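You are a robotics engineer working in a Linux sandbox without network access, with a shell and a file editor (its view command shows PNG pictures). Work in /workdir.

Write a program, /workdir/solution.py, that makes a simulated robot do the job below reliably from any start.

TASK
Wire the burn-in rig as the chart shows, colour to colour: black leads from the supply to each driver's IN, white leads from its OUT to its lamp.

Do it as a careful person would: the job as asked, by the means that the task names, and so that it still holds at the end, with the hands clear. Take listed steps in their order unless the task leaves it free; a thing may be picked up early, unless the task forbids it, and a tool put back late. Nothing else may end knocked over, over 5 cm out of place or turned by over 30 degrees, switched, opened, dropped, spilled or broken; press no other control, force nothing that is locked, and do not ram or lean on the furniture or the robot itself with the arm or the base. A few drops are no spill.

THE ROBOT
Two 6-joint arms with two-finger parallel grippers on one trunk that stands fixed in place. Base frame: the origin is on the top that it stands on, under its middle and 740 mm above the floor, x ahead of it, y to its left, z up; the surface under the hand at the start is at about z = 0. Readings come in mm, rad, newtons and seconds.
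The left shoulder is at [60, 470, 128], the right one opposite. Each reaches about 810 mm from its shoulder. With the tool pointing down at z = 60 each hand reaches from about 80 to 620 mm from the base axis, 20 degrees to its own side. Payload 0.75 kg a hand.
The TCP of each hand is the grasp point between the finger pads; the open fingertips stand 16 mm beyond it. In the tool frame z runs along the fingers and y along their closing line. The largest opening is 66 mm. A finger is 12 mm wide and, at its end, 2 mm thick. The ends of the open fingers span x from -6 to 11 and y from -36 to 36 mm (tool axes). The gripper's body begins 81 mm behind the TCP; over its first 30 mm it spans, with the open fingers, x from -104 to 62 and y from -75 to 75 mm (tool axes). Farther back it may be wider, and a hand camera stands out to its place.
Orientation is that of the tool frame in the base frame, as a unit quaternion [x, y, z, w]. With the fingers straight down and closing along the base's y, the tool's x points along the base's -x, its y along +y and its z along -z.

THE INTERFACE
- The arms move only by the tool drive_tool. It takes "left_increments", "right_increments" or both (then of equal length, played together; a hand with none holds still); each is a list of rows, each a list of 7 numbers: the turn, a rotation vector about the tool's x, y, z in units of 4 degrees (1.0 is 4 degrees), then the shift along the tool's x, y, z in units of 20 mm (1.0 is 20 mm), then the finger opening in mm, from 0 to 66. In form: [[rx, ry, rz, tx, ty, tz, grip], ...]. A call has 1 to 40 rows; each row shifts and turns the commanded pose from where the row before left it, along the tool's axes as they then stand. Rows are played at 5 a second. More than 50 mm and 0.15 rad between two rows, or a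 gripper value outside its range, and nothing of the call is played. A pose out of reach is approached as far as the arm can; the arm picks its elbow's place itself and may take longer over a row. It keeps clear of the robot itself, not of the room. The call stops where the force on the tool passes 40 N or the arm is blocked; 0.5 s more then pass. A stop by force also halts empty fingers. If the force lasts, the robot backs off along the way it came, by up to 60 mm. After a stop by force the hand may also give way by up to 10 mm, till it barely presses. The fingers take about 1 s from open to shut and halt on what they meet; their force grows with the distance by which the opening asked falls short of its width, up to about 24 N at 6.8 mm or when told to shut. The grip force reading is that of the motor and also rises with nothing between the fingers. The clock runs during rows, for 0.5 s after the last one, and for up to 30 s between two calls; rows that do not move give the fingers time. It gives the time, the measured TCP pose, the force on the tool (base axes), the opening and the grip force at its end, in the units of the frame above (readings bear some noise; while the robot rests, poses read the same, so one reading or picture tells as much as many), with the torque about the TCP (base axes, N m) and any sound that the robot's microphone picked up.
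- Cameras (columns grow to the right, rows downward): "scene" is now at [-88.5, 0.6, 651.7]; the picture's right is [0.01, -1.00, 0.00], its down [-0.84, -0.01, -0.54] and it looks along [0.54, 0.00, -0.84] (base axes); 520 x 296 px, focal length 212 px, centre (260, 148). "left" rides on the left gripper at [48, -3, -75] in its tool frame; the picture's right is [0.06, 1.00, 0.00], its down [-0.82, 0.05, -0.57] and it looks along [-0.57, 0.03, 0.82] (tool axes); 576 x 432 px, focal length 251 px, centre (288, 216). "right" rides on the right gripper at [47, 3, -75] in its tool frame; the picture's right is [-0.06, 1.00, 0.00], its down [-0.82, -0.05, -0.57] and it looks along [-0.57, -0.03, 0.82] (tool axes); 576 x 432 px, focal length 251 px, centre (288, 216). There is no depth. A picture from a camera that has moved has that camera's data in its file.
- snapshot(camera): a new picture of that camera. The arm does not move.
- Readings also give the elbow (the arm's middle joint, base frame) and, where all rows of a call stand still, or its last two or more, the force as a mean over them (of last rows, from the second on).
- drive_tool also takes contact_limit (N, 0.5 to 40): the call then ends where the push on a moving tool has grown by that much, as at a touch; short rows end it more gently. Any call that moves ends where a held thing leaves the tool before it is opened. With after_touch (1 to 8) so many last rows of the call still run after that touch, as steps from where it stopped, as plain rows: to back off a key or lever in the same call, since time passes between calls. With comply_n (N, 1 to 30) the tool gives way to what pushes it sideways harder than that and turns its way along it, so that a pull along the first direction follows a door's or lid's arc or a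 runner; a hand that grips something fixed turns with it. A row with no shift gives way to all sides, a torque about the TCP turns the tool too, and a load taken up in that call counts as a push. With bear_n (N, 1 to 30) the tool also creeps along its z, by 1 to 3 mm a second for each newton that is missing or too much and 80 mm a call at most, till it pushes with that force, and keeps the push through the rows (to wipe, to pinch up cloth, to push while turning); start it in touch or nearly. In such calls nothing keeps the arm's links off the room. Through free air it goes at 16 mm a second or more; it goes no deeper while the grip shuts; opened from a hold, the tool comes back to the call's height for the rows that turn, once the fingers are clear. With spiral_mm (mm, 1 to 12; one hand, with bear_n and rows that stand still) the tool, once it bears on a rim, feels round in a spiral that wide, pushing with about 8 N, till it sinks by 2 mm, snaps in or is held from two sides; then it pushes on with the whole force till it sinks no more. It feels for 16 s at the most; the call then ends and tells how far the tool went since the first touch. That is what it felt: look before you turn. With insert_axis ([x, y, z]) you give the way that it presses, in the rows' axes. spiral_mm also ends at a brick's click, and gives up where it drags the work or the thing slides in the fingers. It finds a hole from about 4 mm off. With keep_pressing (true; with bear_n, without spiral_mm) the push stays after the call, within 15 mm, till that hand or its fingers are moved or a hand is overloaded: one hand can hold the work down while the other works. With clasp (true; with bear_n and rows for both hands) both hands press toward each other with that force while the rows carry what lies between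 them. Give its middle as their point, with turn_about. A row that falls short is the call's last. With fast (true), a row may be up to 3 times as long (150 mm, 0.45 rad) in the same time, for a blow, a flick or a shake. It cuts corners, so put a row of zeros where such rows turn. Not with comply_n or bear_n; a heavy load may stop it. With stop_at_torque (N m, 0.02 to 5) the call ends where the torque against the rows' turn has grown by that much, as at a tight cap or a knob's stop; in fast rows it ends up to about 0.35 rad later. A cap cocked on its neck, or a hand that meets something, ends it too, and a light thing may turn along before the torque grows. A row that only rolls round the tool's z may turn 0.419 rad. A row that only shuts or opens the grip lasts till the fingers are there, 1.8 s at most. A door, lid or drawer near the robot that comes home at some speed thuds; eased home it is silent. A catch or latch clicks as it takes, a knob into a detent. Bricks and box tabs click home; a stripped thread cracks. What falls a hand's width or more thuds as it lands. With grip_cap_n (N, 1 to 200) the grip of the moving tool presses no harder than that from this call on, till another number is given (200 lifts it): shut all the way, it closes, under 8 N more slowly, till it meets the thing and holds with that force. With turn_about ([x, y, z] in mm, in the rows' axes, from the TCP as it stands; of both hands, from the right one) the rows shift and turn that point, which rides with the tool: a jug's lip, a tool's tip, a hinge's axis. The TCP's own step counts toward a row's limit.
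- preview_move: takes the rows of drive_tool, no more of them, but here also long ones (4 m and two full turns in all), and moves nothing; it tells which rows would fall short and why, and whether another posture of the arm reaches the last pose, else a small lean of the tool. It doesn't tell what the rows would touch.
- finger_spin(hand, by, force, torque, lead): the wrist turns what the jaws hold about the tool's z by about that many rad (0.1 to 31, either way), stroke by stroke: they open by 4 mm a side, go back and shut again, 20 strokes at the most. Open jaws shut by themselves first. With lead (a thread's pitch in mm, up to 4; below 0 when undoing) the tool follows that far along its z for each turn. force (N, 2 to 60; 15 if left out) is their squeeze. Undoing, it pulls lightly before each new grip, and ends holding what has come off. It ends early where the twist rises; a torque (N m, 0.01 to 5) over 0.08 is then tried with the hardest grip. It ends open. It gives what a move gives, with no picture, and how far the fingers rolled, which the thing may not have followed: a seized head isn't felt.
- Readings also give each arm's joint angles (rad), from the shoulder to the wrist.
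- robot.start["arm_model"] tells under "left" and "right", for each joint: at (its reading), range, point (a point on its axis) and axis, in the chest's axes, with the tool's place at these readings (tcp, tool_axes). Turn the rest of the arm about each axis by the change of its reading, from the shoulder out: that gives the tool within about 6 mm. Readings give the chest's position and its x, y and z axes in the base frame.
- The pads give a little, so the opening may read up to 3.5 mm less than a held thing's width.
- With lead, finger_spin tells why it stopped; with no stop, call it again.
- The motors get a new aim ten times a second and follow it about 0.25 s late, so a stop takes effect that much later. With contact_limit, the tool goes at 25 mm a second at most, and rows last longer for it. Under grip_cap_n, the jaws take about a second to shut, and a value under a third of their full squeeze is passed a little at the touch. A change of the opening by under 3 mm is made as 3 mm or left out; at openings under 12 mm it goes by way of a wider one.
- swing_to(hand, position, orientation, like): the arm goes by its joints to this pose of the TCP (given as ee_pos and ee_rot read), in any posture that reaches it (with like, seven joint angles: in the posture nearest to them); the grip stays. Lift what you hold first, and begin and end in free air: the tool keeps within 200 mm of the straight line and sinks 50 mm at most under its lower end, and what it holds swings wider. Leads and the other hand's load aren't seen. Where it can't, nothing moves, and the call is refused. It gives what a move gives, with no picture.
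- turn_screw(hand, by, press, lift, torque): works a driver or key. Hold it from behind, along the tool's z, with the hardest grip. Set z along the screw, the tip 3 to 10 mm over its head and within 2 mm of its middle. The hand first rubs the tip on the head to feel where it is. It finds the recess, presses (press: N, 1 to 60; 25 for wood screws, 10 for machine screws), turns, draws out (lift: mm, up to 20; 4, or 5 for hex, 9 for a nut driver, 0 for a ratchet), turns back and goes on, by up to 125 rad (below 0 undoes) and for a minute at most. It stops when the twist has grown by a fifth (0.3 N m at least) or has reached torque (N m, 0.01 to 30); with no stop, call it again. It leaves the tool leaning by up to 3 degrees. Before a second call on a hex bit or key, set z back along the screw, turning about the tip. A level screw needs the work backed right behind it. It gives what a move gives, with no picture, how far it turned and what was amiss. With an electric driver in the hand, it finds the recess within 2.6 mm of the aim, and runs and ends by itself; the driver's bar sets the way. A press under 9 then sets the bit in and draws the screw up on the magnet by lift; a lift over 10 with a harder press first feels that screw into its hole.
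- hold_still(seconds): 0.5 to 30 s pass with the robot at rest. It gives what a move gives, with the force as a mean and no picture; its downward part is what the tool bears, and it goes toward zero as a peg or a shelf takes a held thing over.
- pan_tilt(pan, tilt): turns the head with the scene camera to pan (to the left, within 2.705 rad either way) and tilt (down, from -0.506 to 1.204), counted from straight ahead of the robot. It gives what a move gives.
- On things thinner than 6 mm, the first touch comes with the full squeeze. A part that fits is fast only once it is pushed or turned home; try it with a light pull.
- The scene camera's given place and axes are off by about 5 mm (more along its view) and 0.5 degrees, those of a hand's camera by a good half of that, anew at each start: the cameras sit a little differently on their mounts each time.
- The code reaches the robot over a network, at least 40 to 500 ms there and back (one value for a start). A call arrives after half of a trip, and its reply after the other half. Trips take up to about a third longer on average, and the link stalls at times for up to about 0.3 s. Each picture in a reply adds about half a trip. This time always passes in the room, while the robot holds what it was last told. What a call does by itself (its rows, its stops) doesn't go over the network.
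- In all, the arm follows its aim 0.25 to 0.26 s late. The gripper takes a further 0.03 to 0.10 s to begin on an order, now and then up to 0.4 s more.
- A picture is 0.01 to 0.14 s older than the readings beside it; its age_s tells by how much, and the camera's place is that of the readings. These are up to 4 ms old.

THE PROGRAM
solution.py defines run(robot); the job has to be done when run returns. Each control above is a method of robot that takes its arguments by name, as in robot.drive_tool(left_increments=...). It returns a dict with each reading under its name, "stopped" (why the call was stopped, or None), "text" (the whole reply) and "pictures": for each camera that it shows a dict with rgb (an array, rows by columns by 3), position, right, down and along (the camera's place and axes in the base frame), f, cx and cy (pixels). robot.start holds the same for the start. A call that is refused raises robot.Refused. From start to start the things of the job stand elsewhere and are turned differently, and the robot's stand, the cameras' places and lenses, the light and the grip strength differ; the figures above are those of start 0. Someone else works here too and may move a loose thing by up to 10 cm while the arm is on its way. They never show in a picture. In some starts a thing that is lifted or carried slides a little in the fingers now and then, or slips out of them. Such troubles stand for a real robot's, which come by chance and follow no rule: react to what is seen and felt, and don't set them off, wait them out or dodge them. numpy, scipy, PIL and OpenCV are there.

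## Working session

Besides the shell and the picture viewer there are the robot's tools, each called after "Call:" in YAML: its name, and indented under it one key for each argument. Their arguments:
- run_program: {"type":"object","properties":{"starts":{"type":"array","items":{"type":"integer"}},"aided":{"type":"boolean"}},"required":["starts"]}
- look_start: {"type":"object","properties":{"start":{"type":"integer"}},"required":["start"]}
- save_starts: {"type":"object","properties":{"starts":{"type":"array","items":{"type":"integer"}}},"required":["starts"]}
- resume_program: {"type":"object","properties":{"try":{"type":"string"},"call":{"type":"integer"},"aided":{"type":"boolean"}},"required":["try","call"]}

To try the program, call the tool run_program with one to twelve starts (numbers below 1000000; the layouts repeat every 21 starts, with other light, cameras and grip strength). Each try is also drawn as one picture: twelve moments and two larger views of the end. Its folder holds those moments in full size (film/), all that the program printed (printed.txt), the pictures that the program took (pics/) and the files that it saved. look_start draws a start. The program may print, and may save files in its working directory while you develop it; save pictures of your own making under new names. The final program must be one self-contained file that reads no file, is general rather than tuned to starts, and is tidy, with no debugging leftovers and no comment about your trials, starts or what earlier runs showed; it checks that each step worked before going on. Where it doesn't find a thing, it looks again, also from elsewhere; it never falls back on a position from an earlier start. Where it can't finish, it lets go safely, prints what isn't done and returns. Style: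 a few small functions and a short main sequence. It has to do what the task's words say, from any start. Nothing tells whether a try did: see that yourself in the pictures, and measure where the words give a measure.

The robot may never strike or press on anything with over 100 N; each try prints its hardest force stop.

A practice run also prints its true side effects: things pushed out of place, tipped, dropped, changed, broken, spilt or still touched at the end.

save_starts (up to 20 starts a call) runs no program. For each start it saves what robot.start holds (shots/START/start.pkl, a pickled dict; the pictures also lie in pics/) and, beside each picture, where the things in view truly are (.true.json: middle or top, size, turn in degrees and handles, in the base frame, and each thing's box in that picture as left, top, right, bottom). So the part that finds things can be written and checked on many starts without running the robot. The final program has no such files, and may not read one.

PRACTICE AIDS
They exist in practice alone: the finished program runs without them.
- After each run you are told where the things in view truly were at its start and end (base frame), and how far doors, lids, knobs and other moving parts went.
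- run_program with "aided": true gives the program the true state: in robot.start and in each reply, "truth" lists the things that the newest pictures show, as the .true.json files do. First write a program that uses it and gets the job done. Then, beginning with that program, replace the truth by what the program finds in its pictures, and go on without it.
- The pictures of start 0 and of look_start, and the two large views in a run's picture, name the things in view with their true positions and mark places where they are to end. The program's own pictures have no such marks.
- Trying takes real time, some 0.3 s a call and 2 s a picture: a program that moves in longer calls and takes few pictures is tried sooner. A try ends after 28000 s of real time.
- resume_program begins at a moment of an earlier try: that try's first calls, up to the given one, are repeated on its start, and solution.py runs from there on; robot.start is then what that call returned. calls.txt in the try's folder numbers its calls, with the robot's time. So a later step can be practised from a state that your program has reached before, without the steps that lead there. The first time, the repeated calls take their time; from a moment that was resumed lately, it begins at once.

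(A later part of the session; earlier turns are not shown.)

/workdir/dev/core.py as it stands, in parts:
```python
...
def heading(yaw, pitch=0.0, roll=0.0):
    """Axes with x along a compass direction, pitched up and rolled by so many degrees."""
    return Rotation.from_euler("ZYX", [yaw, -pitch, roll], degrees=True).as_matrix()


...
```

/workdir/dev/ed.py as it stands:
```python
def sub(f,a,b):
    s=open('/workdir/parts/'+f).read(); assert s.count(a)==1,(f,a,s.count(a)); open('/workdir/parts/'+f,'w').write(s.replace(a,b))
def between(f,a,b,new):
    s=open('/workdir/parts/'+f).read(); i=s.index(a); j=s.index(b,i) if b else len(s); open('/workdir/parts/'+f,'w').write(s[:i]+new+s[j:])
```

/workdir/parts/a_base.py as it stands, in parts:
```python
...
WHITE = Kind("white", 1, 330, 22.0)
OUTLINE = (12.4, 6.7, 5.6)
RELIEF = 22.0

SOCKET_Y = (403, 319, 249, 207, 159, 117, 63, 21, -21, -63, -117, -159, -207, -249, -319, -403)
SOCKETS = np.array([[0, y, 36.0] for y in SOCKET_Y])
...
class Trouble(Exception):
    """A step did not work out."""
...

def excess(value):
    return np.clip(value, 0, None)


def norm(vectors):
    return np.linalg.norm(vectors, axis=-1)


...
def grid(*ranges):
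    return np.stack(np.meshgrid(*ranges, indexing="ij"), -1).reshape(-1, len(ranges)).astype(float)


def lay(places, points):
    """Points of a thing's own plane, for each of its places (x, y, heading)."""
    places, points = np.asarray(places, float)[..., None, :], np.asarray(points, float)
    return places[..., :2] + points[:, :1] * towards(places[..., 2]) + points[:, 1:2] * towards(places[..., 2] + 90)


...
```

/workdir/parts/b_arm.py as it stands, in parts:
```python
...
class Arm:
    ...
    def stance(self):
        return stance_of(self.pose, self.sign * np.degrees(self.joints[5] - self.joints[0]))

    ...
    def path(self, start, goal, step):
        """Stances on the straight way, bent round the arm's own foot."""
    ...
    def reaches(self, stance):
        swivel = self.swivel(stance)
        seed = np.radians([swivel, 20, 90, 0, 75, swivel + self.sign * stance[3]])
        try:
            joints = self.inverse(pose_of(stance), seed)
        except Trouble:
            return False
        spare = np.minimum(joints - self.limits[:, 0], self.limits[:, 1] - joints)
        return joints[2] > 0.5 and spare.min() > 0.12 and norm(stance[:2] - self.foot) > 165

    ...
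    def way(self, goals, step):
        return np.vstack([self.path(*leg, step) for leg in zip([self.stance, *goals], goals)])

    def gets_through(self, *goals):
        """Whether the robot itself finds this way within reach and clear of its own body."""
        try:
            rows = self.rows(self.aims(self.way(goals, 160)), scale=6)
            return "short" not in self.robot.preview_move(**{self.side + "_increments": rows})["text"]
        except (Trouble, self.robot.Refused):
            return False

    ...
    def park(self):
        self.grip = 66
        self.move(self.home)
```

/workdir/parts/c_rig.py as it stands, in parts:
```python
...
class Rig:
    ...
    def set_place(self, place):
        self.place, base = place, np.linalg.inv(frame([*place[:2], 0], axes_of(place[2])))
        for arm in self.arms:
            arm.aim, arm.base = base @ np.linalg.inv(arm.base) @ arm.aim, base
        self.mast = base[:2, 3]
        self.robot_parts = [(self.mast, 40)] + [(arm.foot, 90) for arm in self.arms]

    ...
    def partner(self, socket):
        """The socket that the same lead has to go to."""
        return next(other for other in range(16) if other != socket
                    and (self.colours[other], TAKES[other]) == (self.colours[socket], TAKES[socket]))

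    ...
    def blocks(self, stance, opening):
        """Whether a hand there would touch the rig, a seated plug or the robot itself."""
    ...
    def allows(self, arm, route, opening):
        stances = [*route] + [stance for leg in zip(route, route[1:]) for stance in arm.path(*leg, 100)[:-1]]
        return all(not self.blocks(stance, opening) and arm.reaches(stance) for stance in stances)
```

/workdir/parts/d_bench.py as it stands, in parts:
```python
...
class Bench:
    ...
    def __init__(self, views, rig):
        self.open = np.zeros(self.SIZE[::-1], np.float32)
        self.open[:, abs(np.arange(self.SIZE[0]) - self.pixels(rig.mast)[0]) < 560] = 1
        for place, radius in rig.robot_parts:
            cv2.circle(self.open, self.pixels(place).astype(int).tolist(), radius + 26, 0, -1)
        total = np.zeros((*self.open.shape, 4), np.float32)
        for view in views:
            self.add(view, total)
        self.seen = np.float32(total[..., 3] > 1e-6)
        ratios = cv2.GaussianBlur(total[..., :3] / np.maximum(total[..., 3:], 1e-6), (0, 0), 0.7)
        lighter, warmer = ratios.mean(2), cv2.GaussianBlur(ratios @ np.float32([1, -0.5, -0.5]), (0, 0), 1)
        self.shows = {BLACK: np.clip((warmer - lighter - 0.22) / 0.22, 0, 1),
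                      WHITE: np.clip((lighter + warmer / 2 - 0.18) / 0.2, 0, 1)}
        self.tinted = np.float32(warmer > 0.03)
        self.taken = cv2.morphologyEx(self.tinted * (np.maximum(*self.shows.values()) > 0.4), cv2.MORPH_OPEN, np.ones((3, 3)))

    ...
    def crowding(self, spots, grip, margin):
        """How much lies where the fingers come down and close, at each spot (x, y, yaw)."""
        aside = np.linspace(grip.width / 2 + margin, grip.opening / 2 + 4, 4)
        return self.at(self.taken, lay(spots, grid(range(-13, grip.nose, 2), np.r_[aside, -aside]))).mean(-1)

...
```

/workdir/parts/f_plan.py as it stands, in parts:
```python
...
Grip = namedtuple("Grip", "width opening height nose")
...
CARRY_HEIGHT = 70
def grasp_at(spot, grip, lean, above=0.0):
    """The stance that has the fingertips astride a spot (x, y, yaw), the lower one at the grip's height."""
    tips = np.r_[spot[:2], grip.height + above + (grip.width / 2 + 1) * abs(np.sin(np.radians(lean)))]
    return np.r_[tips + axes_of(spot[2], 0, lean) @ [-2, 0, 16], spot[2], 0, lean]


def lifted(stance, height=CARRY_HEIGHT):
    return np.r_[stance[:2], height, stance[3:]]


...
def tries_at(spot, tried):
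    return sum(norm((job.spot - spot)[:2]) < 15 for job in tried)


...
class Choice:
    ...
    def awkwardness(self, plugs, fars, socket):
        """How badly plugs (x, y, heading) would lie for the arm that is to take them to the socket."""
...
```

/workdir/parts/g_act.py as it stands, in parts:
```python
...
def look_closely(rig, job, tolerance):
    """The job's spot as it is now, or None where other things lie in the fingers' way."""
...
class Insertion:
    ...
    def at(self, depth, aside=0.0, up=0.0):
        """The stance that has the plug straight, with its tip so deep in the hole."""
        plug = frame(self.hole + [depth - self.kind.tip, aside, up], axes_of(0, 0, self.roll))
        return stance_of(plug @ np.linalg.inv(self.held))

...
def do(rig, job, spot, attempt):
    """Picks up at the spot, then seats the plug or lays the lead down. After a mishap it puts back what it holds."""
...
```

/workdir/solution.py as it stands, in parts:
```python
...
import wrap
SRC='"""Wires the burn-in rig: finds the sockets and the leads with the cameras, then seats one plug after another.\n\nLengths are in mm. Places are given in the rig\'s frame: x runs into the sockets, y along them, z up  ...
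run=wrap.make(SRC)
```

```bash
cd /workdir && cat parts/e_fit.py parts/f_plan.py
```

```text
# A plug from close by

def on_its_side(gap):
    return gap < OUTLINE[1] + OUTLINE[2] - 0.4


def plug_edges(kind, outline, lens, in_hand):
    """Short stretches of a plug's edges as seen from a lens above it: their points, and the way to the darker side."""
    length, width, height = outline
    along, dark = np.array([-0.8, 0, 0.8]), kind.shade
    front, back = (-height if way * lens[0] > length else height for way in (1, -1))
    edges = []
    for side in (-1, 1):
        flank = (height - 1) * (-1 if side * lens[1] > width else 1)
        edges += [(grid(x + 2 * along, [side * width], [flank]), (0, side * dark, 0)) for x in (-7, 0, 8.5)]
        edges += [(grid([-length], side * (4.6 + 0.5 * along), [back]), (-dark, 0, 0))]
        if in_hand:
            edges += [(grid([1 - length], side * (y + along), [height + 0.4]), (1, 0, 0)) for y in (1, 2.5, 4)]
        if kind is BLACK:
            edges += [(grid([length], side * (4.4 + 0.8 * along), [front]), (-1, 0, 0))] * 2
            edges += [(grid([kind.tip - 0.7], side * (0.5 + 0.5 * along), [1.5]), (1, 0, 0))]
        else:
            edges += [(grid([length - 0.4], side * (5.6 + 0.3 * along), [front]), (1, 0, 0)),
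                      (grid([kind.tip - 0.2], side * (2 + 1.5 * along), [front / 2]), (1, 0, 0)),
                      (grid(19.5 + 1.2 * along, [side * 4.7], [flank * 0.6]), (0, side, 0))]
    return (np.array(part, float) for part in zip(*edges))


def fit_plug(view, pictures, kind, pose, in_hand):
    """Shifts a plug's pose till its edges lie on those in the pictures. It may yaw on the bench and pitch in a hand."""
    spans, axis = ((6, 2, 8, 27), np.array([0, 1, 0])) if in_hand else ((7, 6, 0, 12), np.array([0, 0, 1]))
    outline = np.take(OUTLINE, (0, 2, 1)) if on_its_side(view.gap) else OUTLINE
    points, darker = plug_edges(kind, outline, carry(np.linalg.inv(pose), view.pose[:3, 3]), in_hand)
    images = [cv2.GaussianBlur(np.float32(rgb), (0, 0), 0.7) / np.median(rgb) for rgb in pictures]

    def scores(shifts, turn, blur):
        pairs = np.stack([points + way * blur * darker[:, None] for way in (-1, 1)])
        pixels = view.pixels(carry(pose, pairs.reshape(-1, 3) @ spin(np.radians(turn) * axis).T + shifts[:, None]))
        sides = np.array([sample(image, pixels).reshape(-1, *pairs.shape).mean(3) for image in images])
        rises, (x, _, z) = sides[:, :, 0] - sides[:, :, 1], shifts.T
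        unusual = (x / 3, (z - 0.15 * abs(turn)) / (1 + abs(turn) / 10), turn / 4)
        return np.log1p((excess(rises.mean(3)) + rises.std(3)) / 0.06).mean((0, 2)) \
            - 0.02 * sum(np.log1p(value ** 2) for value in unusual) - 0.04 * excess(z - 2 - abs(turn) / 4)

    best = np.zeros(4)
    for fine in (0.6, 0.15):
        steps = fine * np.array([1, 1, 2, 5])
        *ranges, turns = (at + np.arange(-count, count + 1) * step for at, count, step in zip(best, spans // steps, steps))
        shifts = grid(*ranges)
        row, column = divmod(np.argmax([scores(shifts, turn, 0.25 + fine) for turn in turns]), len(shifts))
        best, spans = np.r_[shifts[column], turns[row]], np.minimum(spans, 1.6 * steps)
    return pose @ frame(best[:3], spin(np.radians(best[3]) * axis))


# What to do next

Grip = namedtuple("Grip", "width opening height nose")
BY_PLUG, BY_CABLE = Grip(14, 24, 1.0, 20), Grip(4, 14, -0.7, 6)
Job = namedtuple("Job", "arm end grip spot route socket leaves")
CARRY_HEIGHT = 70


def grasp_at(spot, grip, lean, above=0.0):
    """The stance that has the fingertips astride a spot (x, y, yaw), the lower one at the grip's height."""
    tips = np.r_[spot[:2], grip.height + above + (grip.width / 2 + 1) * abs(np.sin(np.radians(lean)))]
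    return np.r_[tips + axes_of(spot[2], 0, lean) @ [-2, 0, 16], spot[2], 0, lean]


def lifted(stance, height=CARRY_HEIGHT):
    return np.r_[stance[:2], height, stance[3:]]


def unwound(plugs, fars, goals):
    """The headings of plugs, counted so that turning them to zero on the way to the goals puts no loop in the cable."""
    return wrap(plugs[..., 2], wrap(bearing(plugs[..., :2] - fars), bearing(goals - fars)))


def pointing_away(places, fars):
    return np.concatenate([places, bearing(places - fars)[..., None]], -1)


def trailed(kind, fars, socket):
    """Where the far plugs of leads come to lie when the near ones go into the socket."""
    chord, length = fars - BACKS[socket], kind.cable + RELIEF
    return BACKS[socket] + unit(chord) * np.clip(norm(chord), 0.8 * length, 0.97 * length)[..., None]


def tries_at(spot, tried):
    return sum(norm((job.spot - spot)[:2]) < 15 for job in tried)


def line_of(end):
    return np.vstack([end.plug[:2], end.course[:, :2], end.far])


def intrusion(rig, lines, sockets):
    """How far each point of loose leads, from plug to plug, is in the way of these sockets' loops."""
    return rig.near_loops(lines, sockets, np.r_[25, [8] * (lines.shape[-2] - 2), 25])


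class Choice:
    """The ways to go on with one loose end of a lead, and what each would cost. Half wired leads come first, then the
    black ones. No loop is to be laid over another lead, which would catch on it later: such a lead is moved off."""

    def __init__(self, rig, bench, end, ends, tried):
        self.rig, self.bench, self.end, self.tried = rig, bench, end, tried
        self.room, self.length, self.loose = bench.room(end), end.kind.cable + RELIEF, end.socket is None
        self.others = [other for other in ends
                       if other.socket is None and norm([end.plug[:2], end.far] - other.plug[:2]).min() > 1]
        self.sockets = self.open_sockets() if self.loose else [rig.partner(end.socket)]

    def open_sockets(self):
        """The sockets at which the lead may be begun: the leftmost leads go to the left."""
        rig, end = self.rig, self.end
        aside = [other.plug[1] + other.far[1] - end.plug[1] - end.far[1] for other in self.others if other.kind is end.kind]
        fresh = np.array([socket for socket in rig.empty(end.kind) if rig.partner(socket) not in rig.filled], int)
        sides = np.sign(SOCKETS[fresh, 1])
        return [int(socket) for socket, side in zip(fresh, sides) if sum(np.sign(aside) == side) < sum(sides == side)]

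    def worn(self, spot, to_socket):
        return 2.5 * tries_at(spot, [job for job in self.tried if to_socket == (job.socket is not None)])

    def cramped(self, plugs):
        return excess(30 - self.bench.at(self.room, lay(plugs, [[-8, 0], [12, 0]])).min(-1)) / 7

    def awkwardness(self, plugs, fars, socket):
        """How badly plugs (x, y, heading) would lie for the arm that is to take them to the socket."""
        rig, arm = self.rig, self.rig.arms[SOCKET_Y[socket] < 0]
        reach, from_mast = norm(plugs[..., :2] - arm.foot), plugs[..., :2] - rig.mast
        wrist = arm.swivel(plugs) + arm.sign * unwound(plugs, fars, BACKS[socket])
        beyond = [(plugs[..., 0] + 60) / 20, (reach - 545) / 20, (195 - reach) / 20, (145 - norm(from_mast)) / 20,
                  (abs(from_mast[..., 1]) - 500) / 8, (40 - from_mast[..., 0]) / 15, (abs(wrist) - 150) / 20]
        return 2 * np.sqrt(excess(beyond)).sum(0) + self.cramped(plugs) + 3 * rig.near_loops(plugs, rig.wired)

    def sequel(self, plugs, fars, socket):
        """The cost of what follows when these plugs go into the socket: a cable that curls, a far plug that lies ill."""
        if not self.loose:
            return 0
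        back, after = BACKS[socket], trailed(self.end.kind, fars, socket)
        heading = 180 + 1.3 * wrap(bearing(after - back) - 180)
        nearest = norm(np.linspace(plugs[..., :2], back + 0 * fars, 7) - fars).min(0)
        return self.awkwardness(np.concatenate([after, heading[..., None]], -1), back, self.rig.partner(socket)) \
            + 15 * excess(0.72 - norm(fars - back) / self.length) + excess(90 - nearest) / 30 \
            + norm(after - fars) / 250 + norm(plugs[..., :2] - back) / 500

    def hindrance(self, plugs, fars, lines):
        """How hard the lead would be to wire from there, and how much it would lie in the way of loops."""
        rig, orders = self.rig, [(plugs, fars), (pointing_away(fars, plugs[..., :2]), plugs[..., :2])]
        wiring = np.min([self.awkwardness(*order, socket) + self.sequel(*order, socket)
                         for order in orders[:1 + self.loose] for socket in self.sockets], 0)
        if not self.loose:
            return wiring
        near = intrusion(rig, lines, rig.wired + rig.empty(rig.due))
        crossings = excess(14 - self.bench.at(self.room, lines)).sum(-1) / 22
        return wiring * (1 if self.end.kind is rig.due else 0.4) + 5 * near.max(-1) + 8 * near.mean(-1) + crossings

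    def options(self):
        """Pairs of a cost and of the jobs that go with it."""
        rig, end = self.rig, self.end
        above = self.bench.shows[WHITE if end.kind is BLACK else BLACK]
        buried = 2 * self.bench.at(above, lay(end.course, grid((0, 3, 6), [0]))).max()
        turn = -30 if not self.loose else buried if end.kind is rig.due else 30
        for socket in self.sockets:
            covered = max([intrusion(rig, line_of(other), [socket]).max() for other in self.others], default=0)
            cost = self.sequel(end.plug, end.far, socket) + self.loose * (covered + 16 * (covered == 1))
            yield turn + cost + self.worn(end.plug, True), self.carry(socket)
        if intrusion(rig, line_of(end), rig.empty(rig.due)).max() == 1:
            turn = min(turn, buried)
        shifts = sum(job.socket is None for job in self.tried)
        for arm in rig.arms:
            if self.sockets and norm(end.course[:12, :2] - arm.foot).min() < 580:
                gain, places = self.better_places(arm)
                cost = turn + 3 + 12 / (1 + excess(gain)) + 0.5 * shifts + self.worn(end.plug, False)
                yield cost, self.shift(arm, BY_PLUG, [end.plug], places)
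                yield cost + (4 if end.kind is WHITE else 1), self.shift(arm, BY_CABLE, end.course[1:14], places)

    def carry(self, socket):
        """A job that takes the plug straight to the socket, if there is a way."""
        end, y = self.end, SOCKET_Y[socket]
        spot = np.r_[end.plug[:2], unwound(end.plug, end.far, BACKS[socket])]
        if self.bench.crowding(spot, BY_PLUG, 6) > 0.15:
            return
        arms = sorted(self.rig.arms, key=lambda arm: -arm.sign * y)
        for lean, arm, roll in product((0, 6, -6, 11, -11), arms, (0, 15, 25) if end.kind is BLACK else [0]):
            grasp, front = grasp_at(spot, BY_PLUG, lean), np.array([-75, y, CARRY_HEIGHT, 0, 0, -arm.sign * roll])
            slackened = lifted(grasp) + (front - lifted(grasp)) * [0.3, 0.3, 0, 0, 0, 1]
            route = [grasp, lifted(grasp), slackened, front]
            if arm.reaches(np.r_[-5, y, 47, front[3:]]) and self.rig.allows(arm, route, BY_PLUG.opening):
                yield Job(arm, end, BY_PLUG, spot, route, socket, trailed(end.kind, end.far, socket))
                return

    def better_places(self, arm):
        """Places for the plug where the lead would be less of a hindrance, the best first, and what the best gains."""
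        end, loose = self.end, self.loose
        moves = grid(range(-340, 341, 20), range(-340, 341, 20), (-30, 0, 30))
        moves = moves[(norm(moves[:, :2]) > 35) & (norm(moves[:, :2]) < 345)]
        chord, before = end.plug[:2] + moves[:, :2] - end.far, wrap(bearing(end.plug[:2] - end.far), end.plug[2])
        plugs = np.column_stack([end.far + chord, wrap(bearing(chord), before) + moves[:, 2]])
        span, reach = norm(chord) / (self.length + RELIEF * loose), norm(plugs[:, :2] - arm.foot)
        fars = end.far + chord * (excess(1 - 0.98 / span) * loose)[:, None]
        slack = 15 * excess(0.96 - span) if loose else 5 * excess(0.88 - span) + 200 * excess(span - 0.93)
        costs = self.hindrance(plugs, fars, np.linspace(plugs[:, :2], fars, 32, axis=1)) + self.cramped(plugs) + slack \
            + norm(moves[:, :2]) / 250 + norm(fars - end.far) / 150 + abs(moves[:, 2]) / 100 \
            + abs(plugs[:, 2] - end.plug[2]) / 120 + excess(reach - 555) + excess(190 - reach)
        return self.hindrance(end.plug, end.far, line_of(end)) + 1 - costs.min(), plugs[np.argsort(costs)[:60]]

    def holds(self, arm, grip, spots):
        """Spots (x, y, yaw) and leans at which the arm might pinch the lead, the best first."""
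        holds = []
        for steps, spot in enumerate(spots):
            crowding, swivel = self.bench.crowding(spot, grip, 6), arm.swivel(spot)
            cost = 20 * crowding + steps / 5 + self.worn(spot, False) + 2 * self.rig.near_loops(spot, self.rig.wired)
            for lean, turn in product((0, 12, -12, 22, -22, 32, -32), (0, 180, -180, 360, -360)):
                yaw = wrap(spot[2]) + turn
                if crowding < 0.2 and abs(swivel + arm.sign * yaw) < 170:
                    holds.append((cost + abs(lean) / 25 + abs(swivel + arm.sign * yaw) / 300, np.r_[spot[:2], yaw], lean))
        return [hold[1:] for hold in sorted(holds, key=lambda hold: hold[0])]

    def shift(self, arm, grip, spots, places):
        """Jobs that pinch the lead at one of the spots and lay it down with its plug at one of the places."""
        plug, offered = self.end.plug, []
        for spot, lean in self.holds(arm, grip, spots):
            grasp = grasp_at(spot, grip, lean)
            if len(offered) > 1 or any(norm(spot[:2] - other) < 15 for other in offered) \
                    or not self.rig.allows(arm, [grasp, lifted(grasp)], grip.opening):
                continue
            for place in places:
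                turn = place[2] - plug[2]
                moved = np.r_[lay([*place[:2], turn], [spot[:2] - plug[:2]])[0], spot[2] + turn]
                goal = grasp_at(moved, grip, lean if grip is BY_CABLE else lean / 2, above=2.5)
                route = [grasp, lifted(grasp), lifted(goal), goal]
                if self.rig.allows(arm, route[1:], grip.opening):
                    offered.append(spot[:2])
                    yield Job(arm, self.end, grip, spot, route, None, place[:2])
                    break


def jobs(rig, bench, tried):
    """Things to do, the best first. No lead is begun while another of its kind is half wired."""
    ends = [end for kind in (BLACK, WHITE) if rig.empty(kind)
            for end in bench.leads(kind, rig.begun(kind))[:len(rig.empty(kind))]]
    options = [option for end in ends for option in Choice(rig, bench, end, ends, tried).options()]
    for _, offers in sorted(options, key=lambda option: option[0]):
        yield from (job for job in offers if job.socket is None or job.end.socket is not None or not rig.begun(job.end.kind))
```

```bash
cd /workdir && cat parts/g_act.py; cat dev/wrap.py; cat dev/ed.py; cat dev/build.py dev/mk.py
```

```text
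# Doing it

def sweep(rig):
    views = []
    for arm in rig.arms:
        for aside in range(30, 541, 85):
            arm.move(arm.station(225, aside, 180, -90, -10 if aside > 100 else -3), step=44, rest=3)
            views.append(arm.look())
        arm.park()
    return Bench(views, rig)


def look_closely(rig, job, tolerance):
    """The job's spot as it is now, or None where other things lie in the fingers' way."""
    job.arm.move(job.arm.above(job.spot), rest=3)
    view, kind = job.arm.look(), job.end.kind
    near = Bench([view], rig)
    if job.grip is BY_PLUG:
        pose = fit_plug(view, [view.rgb], kind, frame([*job.spot[:2], 6], axes_of(job.end.plug[2])), in_hand=False)
        spot = np.r_[pose[:2, 3], job.spot[2] + wrap(bearing(pose[:2, 0]) - job.end.plug[2])]
        if near.at(np.maximum(near.tinted, near.shows[kind]), lay(spot, grid(range(-10, 11, 2), range(-5, 6)))).mean() < 0.82:
            raise Trouble("a plug is no longer where it was")
    else:
        spots = np.column_stack([lay(job.spot, grid([0], np.arange(-5, 5.1, 0.5))), [job.spot[2]] * 21])
        shows = near.at(near.shows[kind], lay(spots, grid(range(-10, 11, 2), (-1, 1)))).mean(1)
        spot = spots[shows > shows.max() - 0.05].mean(0)
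        if shows.max() < 0.4:
            return None
    return spot if near.crowding(spot, job.grip, 5) < tolerance else None


def take_hold(arm, grasp, grip):
    arm.grip = grip.opening
    arm.move(lifted(grasp, 90))
    arm.settle(lifted(grasp, grasp[2] + 17), tolerance=1.3, step=15)
    arm.move(grasp, step=3)
    arm.ease()
    arm.fingers(0, rest=6)


def check_hold(arm, grip, slack=0.0):
    if not grip.width - 3.5 < arm.gap < grip.width + slack:
        raise Trouble(f"the {arm.side} hand holds {arm.gap:.1f} mm and not {grip.width}")


def let_go(arm, grip):
    arm.fingers(grip.opening)
    back = arm.stance - np.r_[15 * arm.pose[:3, 2] + [2, 0, 0], 0, 0, 0]
    arm.move(back, lifted(back, 105), step=20)


def roll_over(rig, arm, spot, attempt):
    """Lays down a plug that was lying on its side, so far turned that it tips onto its face."""
    for lean in np.array([50, -50]) * (-1) ** attempt:
        goal = grasp_at(spot, BY_PLUG, lean, above=5 + 4 * attempt)
        route = [lifted(arm.stance, 50), lifted(goal, 50), goal]
        if rig.allows(arm, route[1:], BY_PLUG.opening) and arm.gets_through(*route):
            arm.move(*route, step=10)
            break
    let_go(arm, BY_PLUG)


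def holes_at(rig, view, socket):
    """Where on the rig's face this view shows the socket's hole, if it does."""
    lens = view.pose[:3, 3]
    rays = [view.rays(pixel) for colour, pixel in find_holes(view.rgb) if colour == rig.colours[socket]]
    return [place for place in (lens - ray * lens[0] / ray[0] for ray in rays) if norm(place - SOCKETS[socket]) < 3]


class Insertion:
    """A plug before its socket; held is the plug's pose in the tool's frame."""

    def __init__(self, arm, socket, roll, held):
        self.arm, self.socket, self.roll, self.held = arm, socket, roll, held
        self.kind, self.hole = TAKES[socket], SOCKETS[socket]

    @property
    def depth(self):
        return carry(self.arm.pose @ self.held, [self.kind.tip, 0, 0])[0]

    def at(self, depth, aside=0.0, up=0.0):
        """The stance that has the plug straight, with its tip so deep in the hole."""
        plug = frame(self.hole + [depth - self.kind.tip, aside, up], axes_of(0, 0, self.roll))
        return stance_of(plug @ np.linalg.inv(self.held))

    def line_up(self, rig):
        """Finds the hole, and the plug between the fingers: it is what two views before the rig have in common."""
        self.arm.move(self.at(-36), step=15, rest=2)
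        farther = self.arm.look()
        self.arm.settle(self.at(-10), step=6)
        check_hold(self.arm, BY_PLUG)
        view = self.arm.look()
        self.hole = next(iter(holes_at(rig, view, self.socket)), self.hole)
        plug = fit_plug(view, [view.rgb, farther.rgb], self.kind, view.tool @ self.held, in_hand=True)
        self.held = np.linalg.inv(view.tool) @ plug
        if not -13 < self.at(0)[4] < 32:
            raise Trouble("a plug sits askew in the fingers")

    def feel(self):
        """Touches the face and rubs in growing circles till the tip drops into the hole."""
        self.arm.move(self.at(-8), step=4)
        self.arm.settle(self.at(-3), tolerance=0.8, step=2)
        self.arm.move(self.at(1), step=2, push=(2, 0, 0))
        for radius in (1, 2, 3):
            if self.depth < 3:
                circle = [self.at(1.5, *radius * towards(angle)) for angle in range(0, 361, 30)]
                self.arm.drive(self.arm.aims(circle + [self.at(1.5)], push=(4, 0, 0)))

    def press(self):
        """Pushes harder and harder till the plug snaps home, then eases off. Tells whether it did."""
        for force in (4, 8, 10, 12, 14, 16, 18):
            self.arm.move(self.at(self.depth + 2), push=(force, 0, 0), rest=2)
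            if "snap" in self.arm.heard or force >= 12 and self.depth < 2.5:
                break
        self.arm.ease()
        return "snap" in self.arm.heard


def seat(rig, insertion):
    for _ in range(2):
        insertion.line_up(rig)
        insertion.feel()
        if insertion.press():
            return rig.filled.add(insertion.socket)
        insertion.arm.move(insertion.at(-8), step=4)
    raise Trouble(f"the plug does not go into {rig.name(insertion.socket)}")


def do(rig, job, spot, attempt):
    """Picks up at the spot, then seats the plug or lays the lead down. After a mishap it puts back what it holds."""
    arm, grasp = job.arm, grasp_at(spot, job.grip, job.route[0][5])
    slack = 0 if job.socket is not None else 3
    take_hold(arm, grasp, job.grip)
    check_hold(arm, job.grip, slack)
    if job.end.kind is WHITE and job.grip is BY_PLUG and on_its_side(arm.gap):
        roll_over(rig, arm, spot, attempt)
        raise Trouble("a flat plug lay on its side")
    held = carry(np.linalg.inv(arm.pose), [*spot[:2], 6 + abs(grasp[5]) / 10]) * [1, 0, 1]
    try:
        arm.move(lifted(grasp), *job.route[2:], step=20)
        check_hold(arm, job.grip, slack)
        if job.socket is not None:
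            seat(rig, Insertion(arm, job.socket, job.route[-1][5], frame(held, DOWN)))
    except Trouble:
        if arm.gap > 1.5:
            back = np.r_[min(arm.stance[0], -45), arm.stance[1:]]
            arm.move(back, lifted(back), *job.route[-2:0:-1], grasp + [0, 0, 3, 0, 0, 0], step=20)
        raise
    rig.left_at[job.socket if job.end.socket is None else job.end.socket] = job.leaves
    let_go(arm, job.grip)


def advance(rig, tried):
    """Seats one more plug, or else moves a lead so that it can be done. At a spot tried before it is less choosy."""
    earlier = tried[:]
    for job in jobs(rig, sweep(rig), earlier):
        if not tries_at(job.spot, tried[len(earlier):]) and job.arm.gets_through(job.arm.above(job.spot), *job.route):
            tried.append(job)
            spot = look_closely(rig, job, 0.05 + 0.04 * tries_at(job.spot, earlier))
            if spot is not None:
                return do(rig, job, spot, tries_at(job.spot, earlier))
            job.arm.park()
    raise Trouble("no lead can be taken hold of")


def inspect(rig):
    """Looks at each filled socket, and counts it as empty again if its hole shows."""
    for arm in rig.arms:
        for socket in [socket for socket in sorted(rig.filled) if SOCKET_Y[socket] * arm.sign > 0]:
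            arm.move(np.array([-65, SOCKET_Y[socket], 95, 0, 0, 0]), rest=3)
            if holes_at(rig, arm.look(), socket):
                rig.filled.remove(socket)
        arm.park()


def stand_clear(arms):
    """Lets go and parks the arms, at a second or third try if need be."""
    for arm in arms * 3:
        if norm(arm.stance - arm.home) > 30:
            with suppress(Trouble):
                if arm.stance[2] < 85:
                    arm.fingers(BY_PLUG.opening)
                    arm.move(lifted(arm.stance, 105), step=20)
                arm.park()
            with suppress(Trouble):
                arm.anchor()


def wire(rig):
    tried, most, setbacks = [], 0, 0
    while len(rig.filled) < 16 and setbacks < 15:
        for arm in rig.arms:
            arm.heard = ""
        try:
            advance(rig, tried)
        except Trouble as trouble:
            print(f"Looking again: {trouble}")
        stand_clear(rig.arms)
        if len(rig.filled) == 16 or setbacks == 6 or any("pop" in arm.heard for arm in rig.arms):
            with suppress(Trouble):
                inspect(rig)
            stand_clear(rig.arms)
        setbacks += 1
        if len(rig.filled) > most:
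            tried, most, setbacks = [], len(rig.filled), 0


def run(robot):
    arms, rig = [Arm(robot, side) for side in ("left", "right")], None
    try:
        stand_clear(arms)
        rig = Rig(robot, arms)
        wire(rig)
    except Trouble as trouble:
        print(f"Stopping: {trouble}")
        stand_clear(arms)
    missing = [rig.name(socket) for socket in range(16) if socket not in rig.filled] if rig else ["any socket"]
    print("Not done: no plug is in " + ", ".join(missing) if missing else "All eight leads are plugged in.")
"""Runs the parts with logging."""
import sys,pickle,time,traceback,types
sys.path.insert(0,'/workdir/dev')
import numpy as np,cv2
def make(src):
    G={'__name__':'sol'}; exec(src,G)
    np.set_printoptions(precision=1,suppress=True,linewidth=220)
    OUT=open('detail.txt','w'); FINE=open('fine.txt','w'); LOG=dict(views=[],cycles=[]); S=types.SimpleNamespace(rig=None,ends=[],n=0,calls=0)
    def say(*a): print(*a,file=OUT,flush=True); print(*a,file=FINE,flush=True)
    def caller():
        f=sys._getframe(2)
        while f.f_code.co_name in('drive','order','aims','ease','follow','move','settle','fingers','w','look','<genexpr>','<listcomp>'): f=f.f_back
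        return f.f_code.co_name
    def wrap(obj,name,after=None,before=None):
        get=(lambda:obj[name]) if isinstance(obj,dict) else (lambda:getattr(obj,name))
        try: f=get()
        except (KeyError,AttributeError): return
        def w(*a,**k):
            if before: before(*a,**k)
            try: r=f(*a,**k)
            except G['Trouble'] as t:
                if not getattr(t,'told',0): t.told=1; say('  TROUBLE in',name,':',t)
                raise
            if after: after(r,*a,**k)
            return r
        obj.__setitem__(name,w) if isinstance(obj,dict) else setattr(obj,name,w)
    Arm=G['Arm']
    def looked(v,arm):
        v.tag=caller(); v.n=len(LOG['views']); v.cycle=S.n; v.side=arm.side; v.truth=S.truth; d=dict(v.__dict__); cv2.imwrite('v%04d.png'%v.n,d.pop('rgb')[:,:,::-1]); LOG['views'].append(d)
    wrap(Arm,'look',looked)
    def took(r,arm,reply):
        if hasattr(arm,'mount'):
            t=caller()
            print('    ',reply['time'],t,arm.side[0],arm.stance,arm.gap,reply[arm.side+'_wrist_force'],reply.get('heard',''),reply['stopped'] or '',file=FINE,flush=True)
            if 'short' in reply['text']: say('  SHORT',reply['text'][:300])
            if reply.get('heard') and 'snap' not in str(reply.get('heard')): say('  heard',reply['heard'],t)
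    wrap(Arm,'take',took); wrap(Arm,'drive'); wrap(Arm,'gets_through',lambda r,arm,*g:r or say('  no way',arm.side[0],g[1],g[-1])); wrap(Arm,'move')
    def draw(b,ends,job):
        lay=G['lay']; im=np.dstack([110+140*b.shows[G['WHITE']]-110*b.shows[G['BLACK']]]*3)*(0.6+0.4*b.seen[...,None]); im=im.astype('uint8').copy()
        P=[[-13,-7],[13,-7],[22,0],[13,7],[-13,7]]
        for e in ends:
            cv2.polylines(im,[b.pixels(e.course).astype('int32')],False,(0,0,255) if e.socket is None else (0,255,255))
            cv2.polylines(im,[b.pixels(lay(e.plug,P)).astype('int32')],True,(0,255,0))
        for s in S.rig.filled: cv2.circle(im,b.pixels(G['SOCKETS'][s]-[5,0,0]).astype(int).tolist(),5,(0,200,0),-1)
        if job:
            cv2.circle(im,b.pixels(job.leaves).astype(int).tolist(),6,(0,128,255),-1)
            cv2.polylines(im,[b.pixels(np.array(job.route)[:,:2]).astype('int32')],False,(255,255,0) if job.socket is not None else (255,0,255),2); cv2.circle(im,b.pixels(job.spot).astype(int).tolist(),10,(255,255,0),1)
        im=im[::-1,::-1].copy(); cv2.putText(im,str(S.n),(10,40),0,1.3,(0,255,255),3); cv2.imwrite('bench%02d.png'%S.n,im)
    def begin(rig,*a): S.rig=rig; S.n+=1; S.ends=[]; LOG['cycles'].append(dict(n=S.n,filled=set(rig.filled))); say('== cycle',S.n,'filled',len(rig.filled),'t',rig.arms[0].reply['time'],'call',S.calls,'real %d'%(time.time()-S.t0))
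    def swept(b,rig): S.bench=b; draw(b,[],None)
    wrap(G,'sweep',swept,begin)
    def leads(r,b,kind,*a): S.ends+=r; say('  leads',kind.name,len(r),[G['SOCKET_Y'][e.socket] for e in r if e.socket is not None]); draw(b,S.ends,None)
    wrap(G['Bench'],'leads',leads)
    def job(rig,j,*a): say('  job',j.arm.side[0],j.end.kind.name,'plug' if j.grip is G['BY_PLUG'] else 'cable',j.spot,'lean',j.route[0][5],'->',G['SOCKET_Y'][j.socket] if j.socket is not None else 'shift',j.route[-1][[0,1,3,5]]); draw(S.bench,S.ends,j)
    wrap(G,'look_closely',lambda r,rig,j,*a:say('   close',None if r is None else r-j.spot),job)
    wrap(G,'take_hold',lambda r,arm,g,*a,**k:say('   held',arm.gap,'off',arm.stance-g))
    wrap(G,'roll_over',lambda r,rig,arm,*a:say('   rolled',r,arm.stance,arm.gap)); wrap(G,'check_hold'); wrap(G,'seat'); wrap(G,'advance'); wrap(G,'do')
    
    wrap(G,'inspect',lambda r,rig:say('   inspected',len(rig.filled))); wrap(G,'stand_clear')
    I=G['Insertion']
    wrap(I,'line_up',lambda r,i,v:say('   in hand',S.held[:3,3],'->',i.held[:3,3],'pitch %.0f'%i.at(0)[4],'gap',i.arm.gap,'hole',i.hole-G['SOCKETS'][i.socket]),lambda i,r:setattr(S,'held',i.held))
    wrap(I,'feel',lambda r,i:say('   felt %.1f'%i.depth))
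    wrap(I,'press',lambda r,i:say('   press',r,'%.1f'%i.depth,i.arm.reply[i.arm.side+'_wrist_force']))
    wrap(I,'learn_from_miss',lambda r,i,v:say('   learnt',i.held))
    def run(robot):
        S.t0=time.time(); S.truth=None
        class R:
            start=robot.start; Refused=robot.Refused
            def __getattr__(s,n):
                def f(**k):
                    S.calls+=1; r=getattr(robot,n)(**k)
                    if n=='snapshot': S.truth=r.get('truth')
                    return r
                return f
        try: G['run'](R())
        finally:
            if S.rig: LOG.update(place=S.rig.place,colours=S.rig.colours,start=robot.start,par=[(a.offsets,a.mount_error) for a in S.rig.arms])
            pickle.dump(LOG,open('log.pkl','wb')); say('end real %d cpu %d'%(time.time()-S.t0,time.process_time()))
    return run
def sub(f,a,b):
    s=open('/workdir/parts/'+f).read(); assert s.count(a)==1,(f,a,s.count(a)); open('/workdir/parts/'+f,'w').write(s.replace(a,b))
def between(f,a,b,new):
    s=open('/workdir/parts/'+f).read(); i=s.index(a); j=s.index(b,i) if b else len(s); open('/workdir/parts/'+f,'w').write(s[:i]+new+s[j:])
import glob
def source(): return ''.join(open(f).read() for f in sorted(glob.glob('/workdir/parts/*.py')))
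if __name__=='__main__': open('/workdir/solution.py','w').write(source())
import sys; sys.path.insert(0,'/workdir/dev')
import build
src=build.source()+''.join(open(f).read() for f in sys.argv[1:]); compile(src,'s','exec')
open('/workdir/solution.py','w').write("import sys; sys.path.insert(0,'/workdir/dev')\nimport wrap\nSRC=%r\nrun=wrap.make(SRC)\n"%src)
print(src.count('\n'),'lines')
```

```bash
cd /workdir && cp -r parts /tmp/parts_v3 && cat dev/close.py && cat dev/abs.py
```

```text
"""Close looks of given cycles: the picture, and the mosaic with the finger area."""
from lg import *
import re
ims=[]
for a in sys.argv[1:]:
    r,cs=a.split(':'); L,V,rig=load(r); J={}; want=[]; seen=[]
    for l in open(f'runs/{r}/detail.txt'):
        if l.startswith('=='): c=int(l.split()[2])
        if ('close None' in l or 'in look_closely' in l) and (cs=='*' or str(c) in cs.split(',')): want.append(f'{c}.{len(J[c])-1}')
        if l.startswith('  job'): J.setdefault(c,[]).append((l.split()[3],np.array(re.search(r'\[([^]]*)\]',l).group(1).split(),float)))
    for c in want:
        c,k=(list(map(int,c.split('.')))+[0])[:2]
        v=[v for v in V if v.tag=='look_closely' and v.cycle==c][k]; g,spot=J[c][k]; grip=BY_PLUG if g=='plug' else BY_CABLE
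        if any(norm((spot-o)[:2])<6 for o in seen): continue
        seen.append(spot); b=Bench([v],rig); pts=spot[:2]+grid(np.arange(45,-45,-.5),np.arange(45,-45,-.5)).reshape(180,180,2)
        raw=sample(v.rgb,v.pixels(np.dstack([pts,np.full((180,180),4)]))); raw=(255*(raw/255.)**.7).astype('uint8')
        m=draw(b)[::-1,::-1].copy(); m[b.taken>0,0]//=2; m[b.taken>0,2]=255; m=sample(m,b.pixels(pts)).copy()
        for sgn in(1,-1):
            q=lay(spot,[[-13,sgn*(grip.width/2+5)],[grip.nose,sgn*(grip.width/2+5)],[grip.nose,sgn*(grip.opening/2+4)],[-13,sgn*(grip.opening/2+4)]])
            cv2.polylines(m,[np.int32((spot[:2]+45-q)[:,::-1]*2)],True,(255,0,0))
        cv2.putText(raw,f'{r[9:]}.{c}.{k}',(2,175),0,.5,(255,255,0)); ims.append(np.vstack([raw,m]))
print(len(ims)); mont(ims[:24],8,'dev/m0.png',1)
"""The planner on an abstract model of the bench, from real first sweeps or random layouts."""
from sets import *
def straight(a,b,n):
    u=unit(b-a); return np.column_stack([np.linspace(a+u*22,b-u*22,n),[bearing(u)]*n])
class AB(Bench):
    def __init__(s,leads,rig):
        s.L=leads; s.rig=rig; s.seen=np.ones(s.SIZE[::-1],np.float32); s.seen[:,abs(np.arange(s.SIZE[0])-s.pixels(rig.mast)[0])>560]=0
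        for p,r in rig.robot_parts: cv2.circle(s.seen,s.pixels(p).astype(int).tolist(),r+26,0,-1)
        s.shows={k:np.zeros_like(s.seen) for k in(BLACK,WHITE)}
        for l in leads:
            im=s.shows[l['kind']]
            if len(l['in'])==2:
                y=sorted(SOCKET_Y[k] for k in l['in']); r=(y[1]-y[0])/2; d=35+l['kind'].cable/2-1.6*r
                P=np.vstack([[0,y[1]],[-d,sum(y)/2]+r*towards(np.arange(90,271,10)),[0,y[0]]]); cv2.polylines(im,[np.int32(s.pixels(P))],False,1,4); continue
            cv2.polylines(im,[np.int32(s.pixels(np.array([l['p'][0][:2],l['p'][1][:2]])))],False,1,4)
            for p in l['p'][:2-len(l['in'])]: cv2.fillPoly(im,[np.int32(s.pixels(lay(p,[[-13,-7],[13,-7],[22,0],[13,7],[-13,7]])))],1)
        s.taken=np.maximum(*s.shows.values())
    def leads(s,kind,begun):
        out=[]
        for l in s.L:
            if l['kind'] is kind and len(l['in'])<2:
                a,b=l['p']; n=kind.cable//10+1
                if l['in']: out.append(End(kind,a,straight(a[:2],b[:2],n)[:-10],b[:2],l['in'][0]))
                else: out+=[End(kind,a,straight(a[:2],b[:2],n),b[:2],None),End(kind,b,straight(b[:2],a[:2],n),a[:2],None)]
        return out
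def play(leads,rig,name):
    rig.filled=set(); tried=[]; log=''; ims=[]
    for n in range(45):
        b=AB(leads,rig); j=next(jobs(rig,b,tried[:]),None)
        if j is None: log+=' NONE'; break
        tried.append(j); l=next(l for l in leads if len(l['in'])<2 and any(p is j.end.plug for p in l['p']))
        if l['p'][0] is not j.end.plug: l['p'].reverse()
        cov=j.socket is not None and not l['in'] and max([intrusion(rig,np.linspace(o['p'][0][:2],o['p'][1][:2],12),[j.socket]).max() for o in leads if o is not l and not o['in']],default=0)==1
        if not l['in'] or j.socket is None:
            im=draw(b,[j.end],j)[:440,100:-100].copy(); cv2.putText(im,str(n+1),(10,430),0,1.3,(255,255,0),3); ims.append(im)
        if j.socket is None:
            log+=(' ' if not l['in'] else '')+('p' if j.grip is BY_PLUG else 's')+('' if j.end.kind is rig.due else "'")
            far=l['p'][1]; ch=j.leaves-far[:2]; L=l['kind'].cable+44
            l['p'][0]=np.r_[j.leaves,wrap(j.end.plug[2]+j.route[-1][3]-j.route[0][3])]
            if not l['in']: l['p'][1]=np.r_[far[:2]+ch*excess(1-.98*L/norm(ch)),bearing(-ch)]
        else:
            log+=(' ' if not l['in'] else '')+j.end.kind.name[0].upper()+'#'*int(cov); rig.filled.add(j.socket); l['in'].append(j.socket); tried=[]
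            l['p']=[np.r_[j.leaves,wrap(180+1.3*wrap(bearing(j.leaves-BACKS[j.socket])-180))],np.r_[BACKS[j.socket],0]]
        if len(rig.filled)==16: break
    print(name,n+1,log,flush=True); return ims
def random_leads(rng,rig):
    out=[]
    for kind,xs in((BLACK,(-150,-15)),(WHITE,(-330,-50))):
        for side in(1,1,-1,-1):
            while 1:
                c=np.array([rng.uniform(*xs),side*rng.uniform(110,330)]); h=90+rng.uniform(-18,18); L=kind.cable+44
                p=[np.r_[c+towards(h)*L/2,h],np.r_[c-towards(h)*L/2,h-180]]; line=np.linspace(p[0][:2],p[1][:2],30)
                if line[:,0].max()<-15 and abs(line[:,1]-rig.mast[1]).max()<530 and all(norm(line-q).min()>r+35 for q,r in rig.robot_parts) and all(norm(np.linspace(o['p'][0][:2],o['p'][1][:2],30)[:,None]-line[[0,-1]]).min()>22 and norm(line[:,None]-np.array(o['p'])[:,:2]).min()>22 for o in out): break
            out.append(dict(kind=kind,p=p,**{'in':[]}))
    return out
for a in sys.argv[1:]:
    d,b,rig=next(benches('019_start%d'%(int(a)%6))); leads=[]
    if int(a)<6:
        for kind in(BLACK,WHITE):
            for e in b.leads(kind,{})[:8]:
                if all(norm(e.plug[:2]-l['p'][1][:2])>5 for l in leads): leads.append(dict(kind=kind,p=[e.plug,np.r_[e.far,e.course[-1,2]]],**{'in':[]}))
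    else: leads=random_leads(np.random.default_rng(int(a)),rig)
    mont(play(leads,rig,a)[:18],3,f'/tmp/abs{a}.png',0.43)
```

```bash
cd /workdir && cat > /tmp/e1.py <<'EOF'
import sys; sys.path.insert(0,'dev')
from ed import *
sub('b_arm.py','norm(stance[:2] - self.foot) > 165','norm(stance[:2] - self.foot) > 150')
sub('c_rig.py','[(self.mast, 40)] + [(arm.foot, 90) for arm in self.arms]','[(self.mast, 48)] + [(arm.foot, 104) for arm in self.arms]')
sub('d_bench.py','radius + 26, 0, -1)','radius + 14, 0, -1)')
sub('d_bench.py','''        aside = np.linspace(grip.width / 2 + margin, grip.opening / 2 + 4, 4)
        return self.at(self.taken, lay(spots, grid(range(-13, grip.nose, 2), np.r_[aside, -aside]))).mean(-1)''','''        aside = np.linspace(grip.width / 2 + margin, grip.opening / 2 + 4, 4)
        return self.at(self.taken, lay(spots, grid(range(-12, 9, 2), np.r_[aside, -aside]))).mean(-1)''')
sub('f_plan.py','''Grip = namedtuple("Grip", "width opening height nose")
BY_PLUG, BY_CABLE = Grip(14, 24, 1.0, 20), Grip(4, 14, -0.7, 6)''','''Grip = namedtuple("Grip", "width opening height leans")
BY_PLUG, BY_CABLE = Grip(14, 24, 1.0, (0, 12, -12, 22, -22)), Grip(4, 14, -0.7, (0, 12, -12, 22, -22, 32, -32))''')
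sub('f_plan.py','product((0, 12, -12, 22, -22, 32, -32), (0, 180','product(grip.leans, (0, 180')
sub('f_plan.py','''        return self.awkwardness(np.concatenate([after, heading[..., None]], -1), back, self.rig.partner(socket)) \\
            + 15''','''        awkward = self.awkwardness(np.concatenate([after, heading[..., None]], -1), back, self.rig.partner(socket))
        return awkward * (1.8 if self.end.kind is WHITE else 1) \\
            + 15''')
sub('f_plan.py','''        if self.bench.crowding(spot, BY_PLUG, 6) > 0.15:''','''        if self.bench.crowding(spot, BY_PLUG, 6) > 0.2:''')
sub('f_plan.py','''            if arm.reaches(np.r_[-5, y, 47, front[3:]]) and self.rig.allows(arm, route, BY_PLUG.opening):''','''            if arm.reaches(np.r_[-5, y, 47, front[3:]]) and self.rig.allows(arm, route, BY_PLUG.opening):''')
sub('c_rig.py','''        return all(not self.blocks(stance, opening) and arm.reaches(stance) for stance in stances)''','''        return all(not self.blocks(stance, opening) and arm.reaches(stance) for stance in stances) \\
            and arm.gets_through(lifted(route[0], 100), *route)''')
sub('f_plan.py','''def lifted(stance, height=CARRY_HEIGHT):
    return np.r_[stance[:2], height, stance[3:]]


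''','')
sub('f_plan.py','CARRY_HEIGHT = 70\n','')
sub('a_base.py','RELIEF = 22.0\n','RELIEF = 22.0\nCARRY_HEIGHT = 70\n')
sub('a_base.py','def excess(value):','''def lifted(stance, height=CARRY_HEIGHT):
    return np.r_[stance[:2], height, stance[3:]]


def excess(value):''')
sub('f_plan.py','if crowding < 0.2 and abs(swivel','if crowding < (0.35 if grip is BY_PLUG else 0.2) and abs(swivel')
sub('g_act.py','''def look_closely(rig, job, tolerance):
    """The job's spot as it is now, or None where other things lie in the fingers' way."""''','''def look_closely(rig, job):
    """The job's spot as it is now, and how much lies in the fingers' way there."""''')
sub('g_act.py','''            return None
    return spot if near.crowding(spot, job.grip, 5) < tolerance else None''','''            return spot, 1.0
    return spot, near.crowding(spot, job.grip, 5)''')
sub('g_act.py','''def do(rig, job, spot, attempt):''','''def do(rig, job, spot, above, attempt):''')
sub('g_act.py','''grasp_at(spot, job.grip, job.route[0][5])
    slack = 0 if job.socket is not None else 3''','''grasp_at(spot, job.grip, job.route[0][5], above)
    slack = 0 if job.socket is not None else 1.5 if job.grip is BY_PLUG else 3''')
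between('g_act.py','''        if not tries_at(job.spot, tried[len(earlier):])''','''    raise Trouble("no lead can be taken''','''        if not tries_at(job.spot, tried[len(earlier):]):
            tried.append(job)
            (spot, crowding), attempt = look_closely(rig, job), tries_at(job.spot, earlier)
            bearable = 0.07 if job.grip is BY_CABLE else 0.35 if job.socket is None else 0.2
            if crowding < bearable + 0.04 * attempt:
                return do(rig, job, spot, 2.5 * (job.grip is BY_PLUG and crowding > 0.04), attempt)
            job.arm.park()
''')
EOF
python3 /tmp/e1.py && sed -i 's/r+26,0,-1/r+14,0,-1/' dev/abs.py && cat dev/sets.py dev/lg.py
```

```text
"""Caches the mosaics of logged sweeps with the true plugs."""
from lg import *
import os
def benches(r):
    f=f'/tmp/b_{r}.pkl'
    if not os.path.exists(f):
        L,V,rig=load(r); out=[]; W=rig.arms[0].base
        for c in L['cycles']:
            vs=[v for v in V if v.tag=='sweep' and v.cycle==c['n']]
            if len(vs)<14: continue
            b=Bench(vs,rig); T=[]
            for v in vs:
                for t in v.truth or []:
                    if 'plug' in t['name']:
                        p=carry(W,t['centre'])
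                        if all(norm(p-q[0])>3 for q in T): T.append((p,t['yaw']+90,t['tilt'],'black' if 'round' in t['name'] else 'white'))
            out.append(dict(run=r,n=c['n'],filled=c['filled'],truth=T,shows={k.name:np.float16(s) for k,s in b.shows.items()},seen=b.seen>0,taken=b.taken>0,views=[v.n for v in vs]))
        pickle.dump((out,dict(start=L['start'],place=L['place'],colours=L['colours'])),open(f,'wb'))
    out,M=pickle.load(open(f,'rb')); rig=fake(M['start'],M['place'],M['colours'])
    for d in out:
        b=Bench.__new__(Bench); b.shows={k:np.float32(d['shows'][k.name]) for k in(BLACK,WHITE)}; b.seen=np.float32(d['seen']); b.taken=np.float32(d['taken'])
        rig.filled=set(d['filled']); yield d,b,rig
import sys; sys.path.insert(0,'/workdir/dev')
from offline import *
class LV(View):
    def __getattr__(s,n):
        if n!='rgb': raise AttributeError(n)
        return cv2.imread(s.file)[:,:,::-1].copy()
def load(r):
    L=pickle.load(open(f'/workdir/runs/{r}/log.pkl','rb')); V=[]
    for d in L['views']:
        v=LV.__new__(LV); v.__dict__.update(d); v.file=f'/workdir/runs/{r}/v%04d.png'%v.n; V.append(v)
    rig=fake(L['start'],L['place'],L['colours'])
    for a,p in zip(rig.arms,L['par']): a.offsets,a.mount_error=p
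    return L,V,rig
def overlay(v,kind,P,S=4,R=(34,64),c=None):
    c=v.pixels(P[:3,3] if c is None else c).astype(int); o=c-R
    im=cv2.resize(cv2.getRectSubPix(v.rgb,(2*R[0],2*R[1]),(c[0]-.5,c[1]-.5)),None,fx=S,fy=S,interpolation=cv2.INTER_CUBIC)
    im=(255*(im/255.)**.6).astype('uint8')
    pts,_=plug_edges(kind,OUTLINE,carry(np.linalg.inv(P),v.pose[:3,3]),True)
    for p in (v.pixels(carry(P,pts.reshape(-1,3)))-o+.5)*S-.5: cv2.circle(im,tuple(np.round(p).astype(int).tolist()),1,(255,0,0),-1)
    for p in (v.pixels(carry(P,[[kind.tip,0,0]]))-o+.5)*S-.5: cv2.circle(im,tuple(np.round(p).astype(int).tolist()),2,(0,0,255),-1)
    return im[::-1,::-1]
def true_plug(v,rig,near):
    W=rig.arms[0].base
    return min([t for t in v.truth if 'plug' in t['name']],key=lambda t:norm(carry(W,t['centre'])-near))
```

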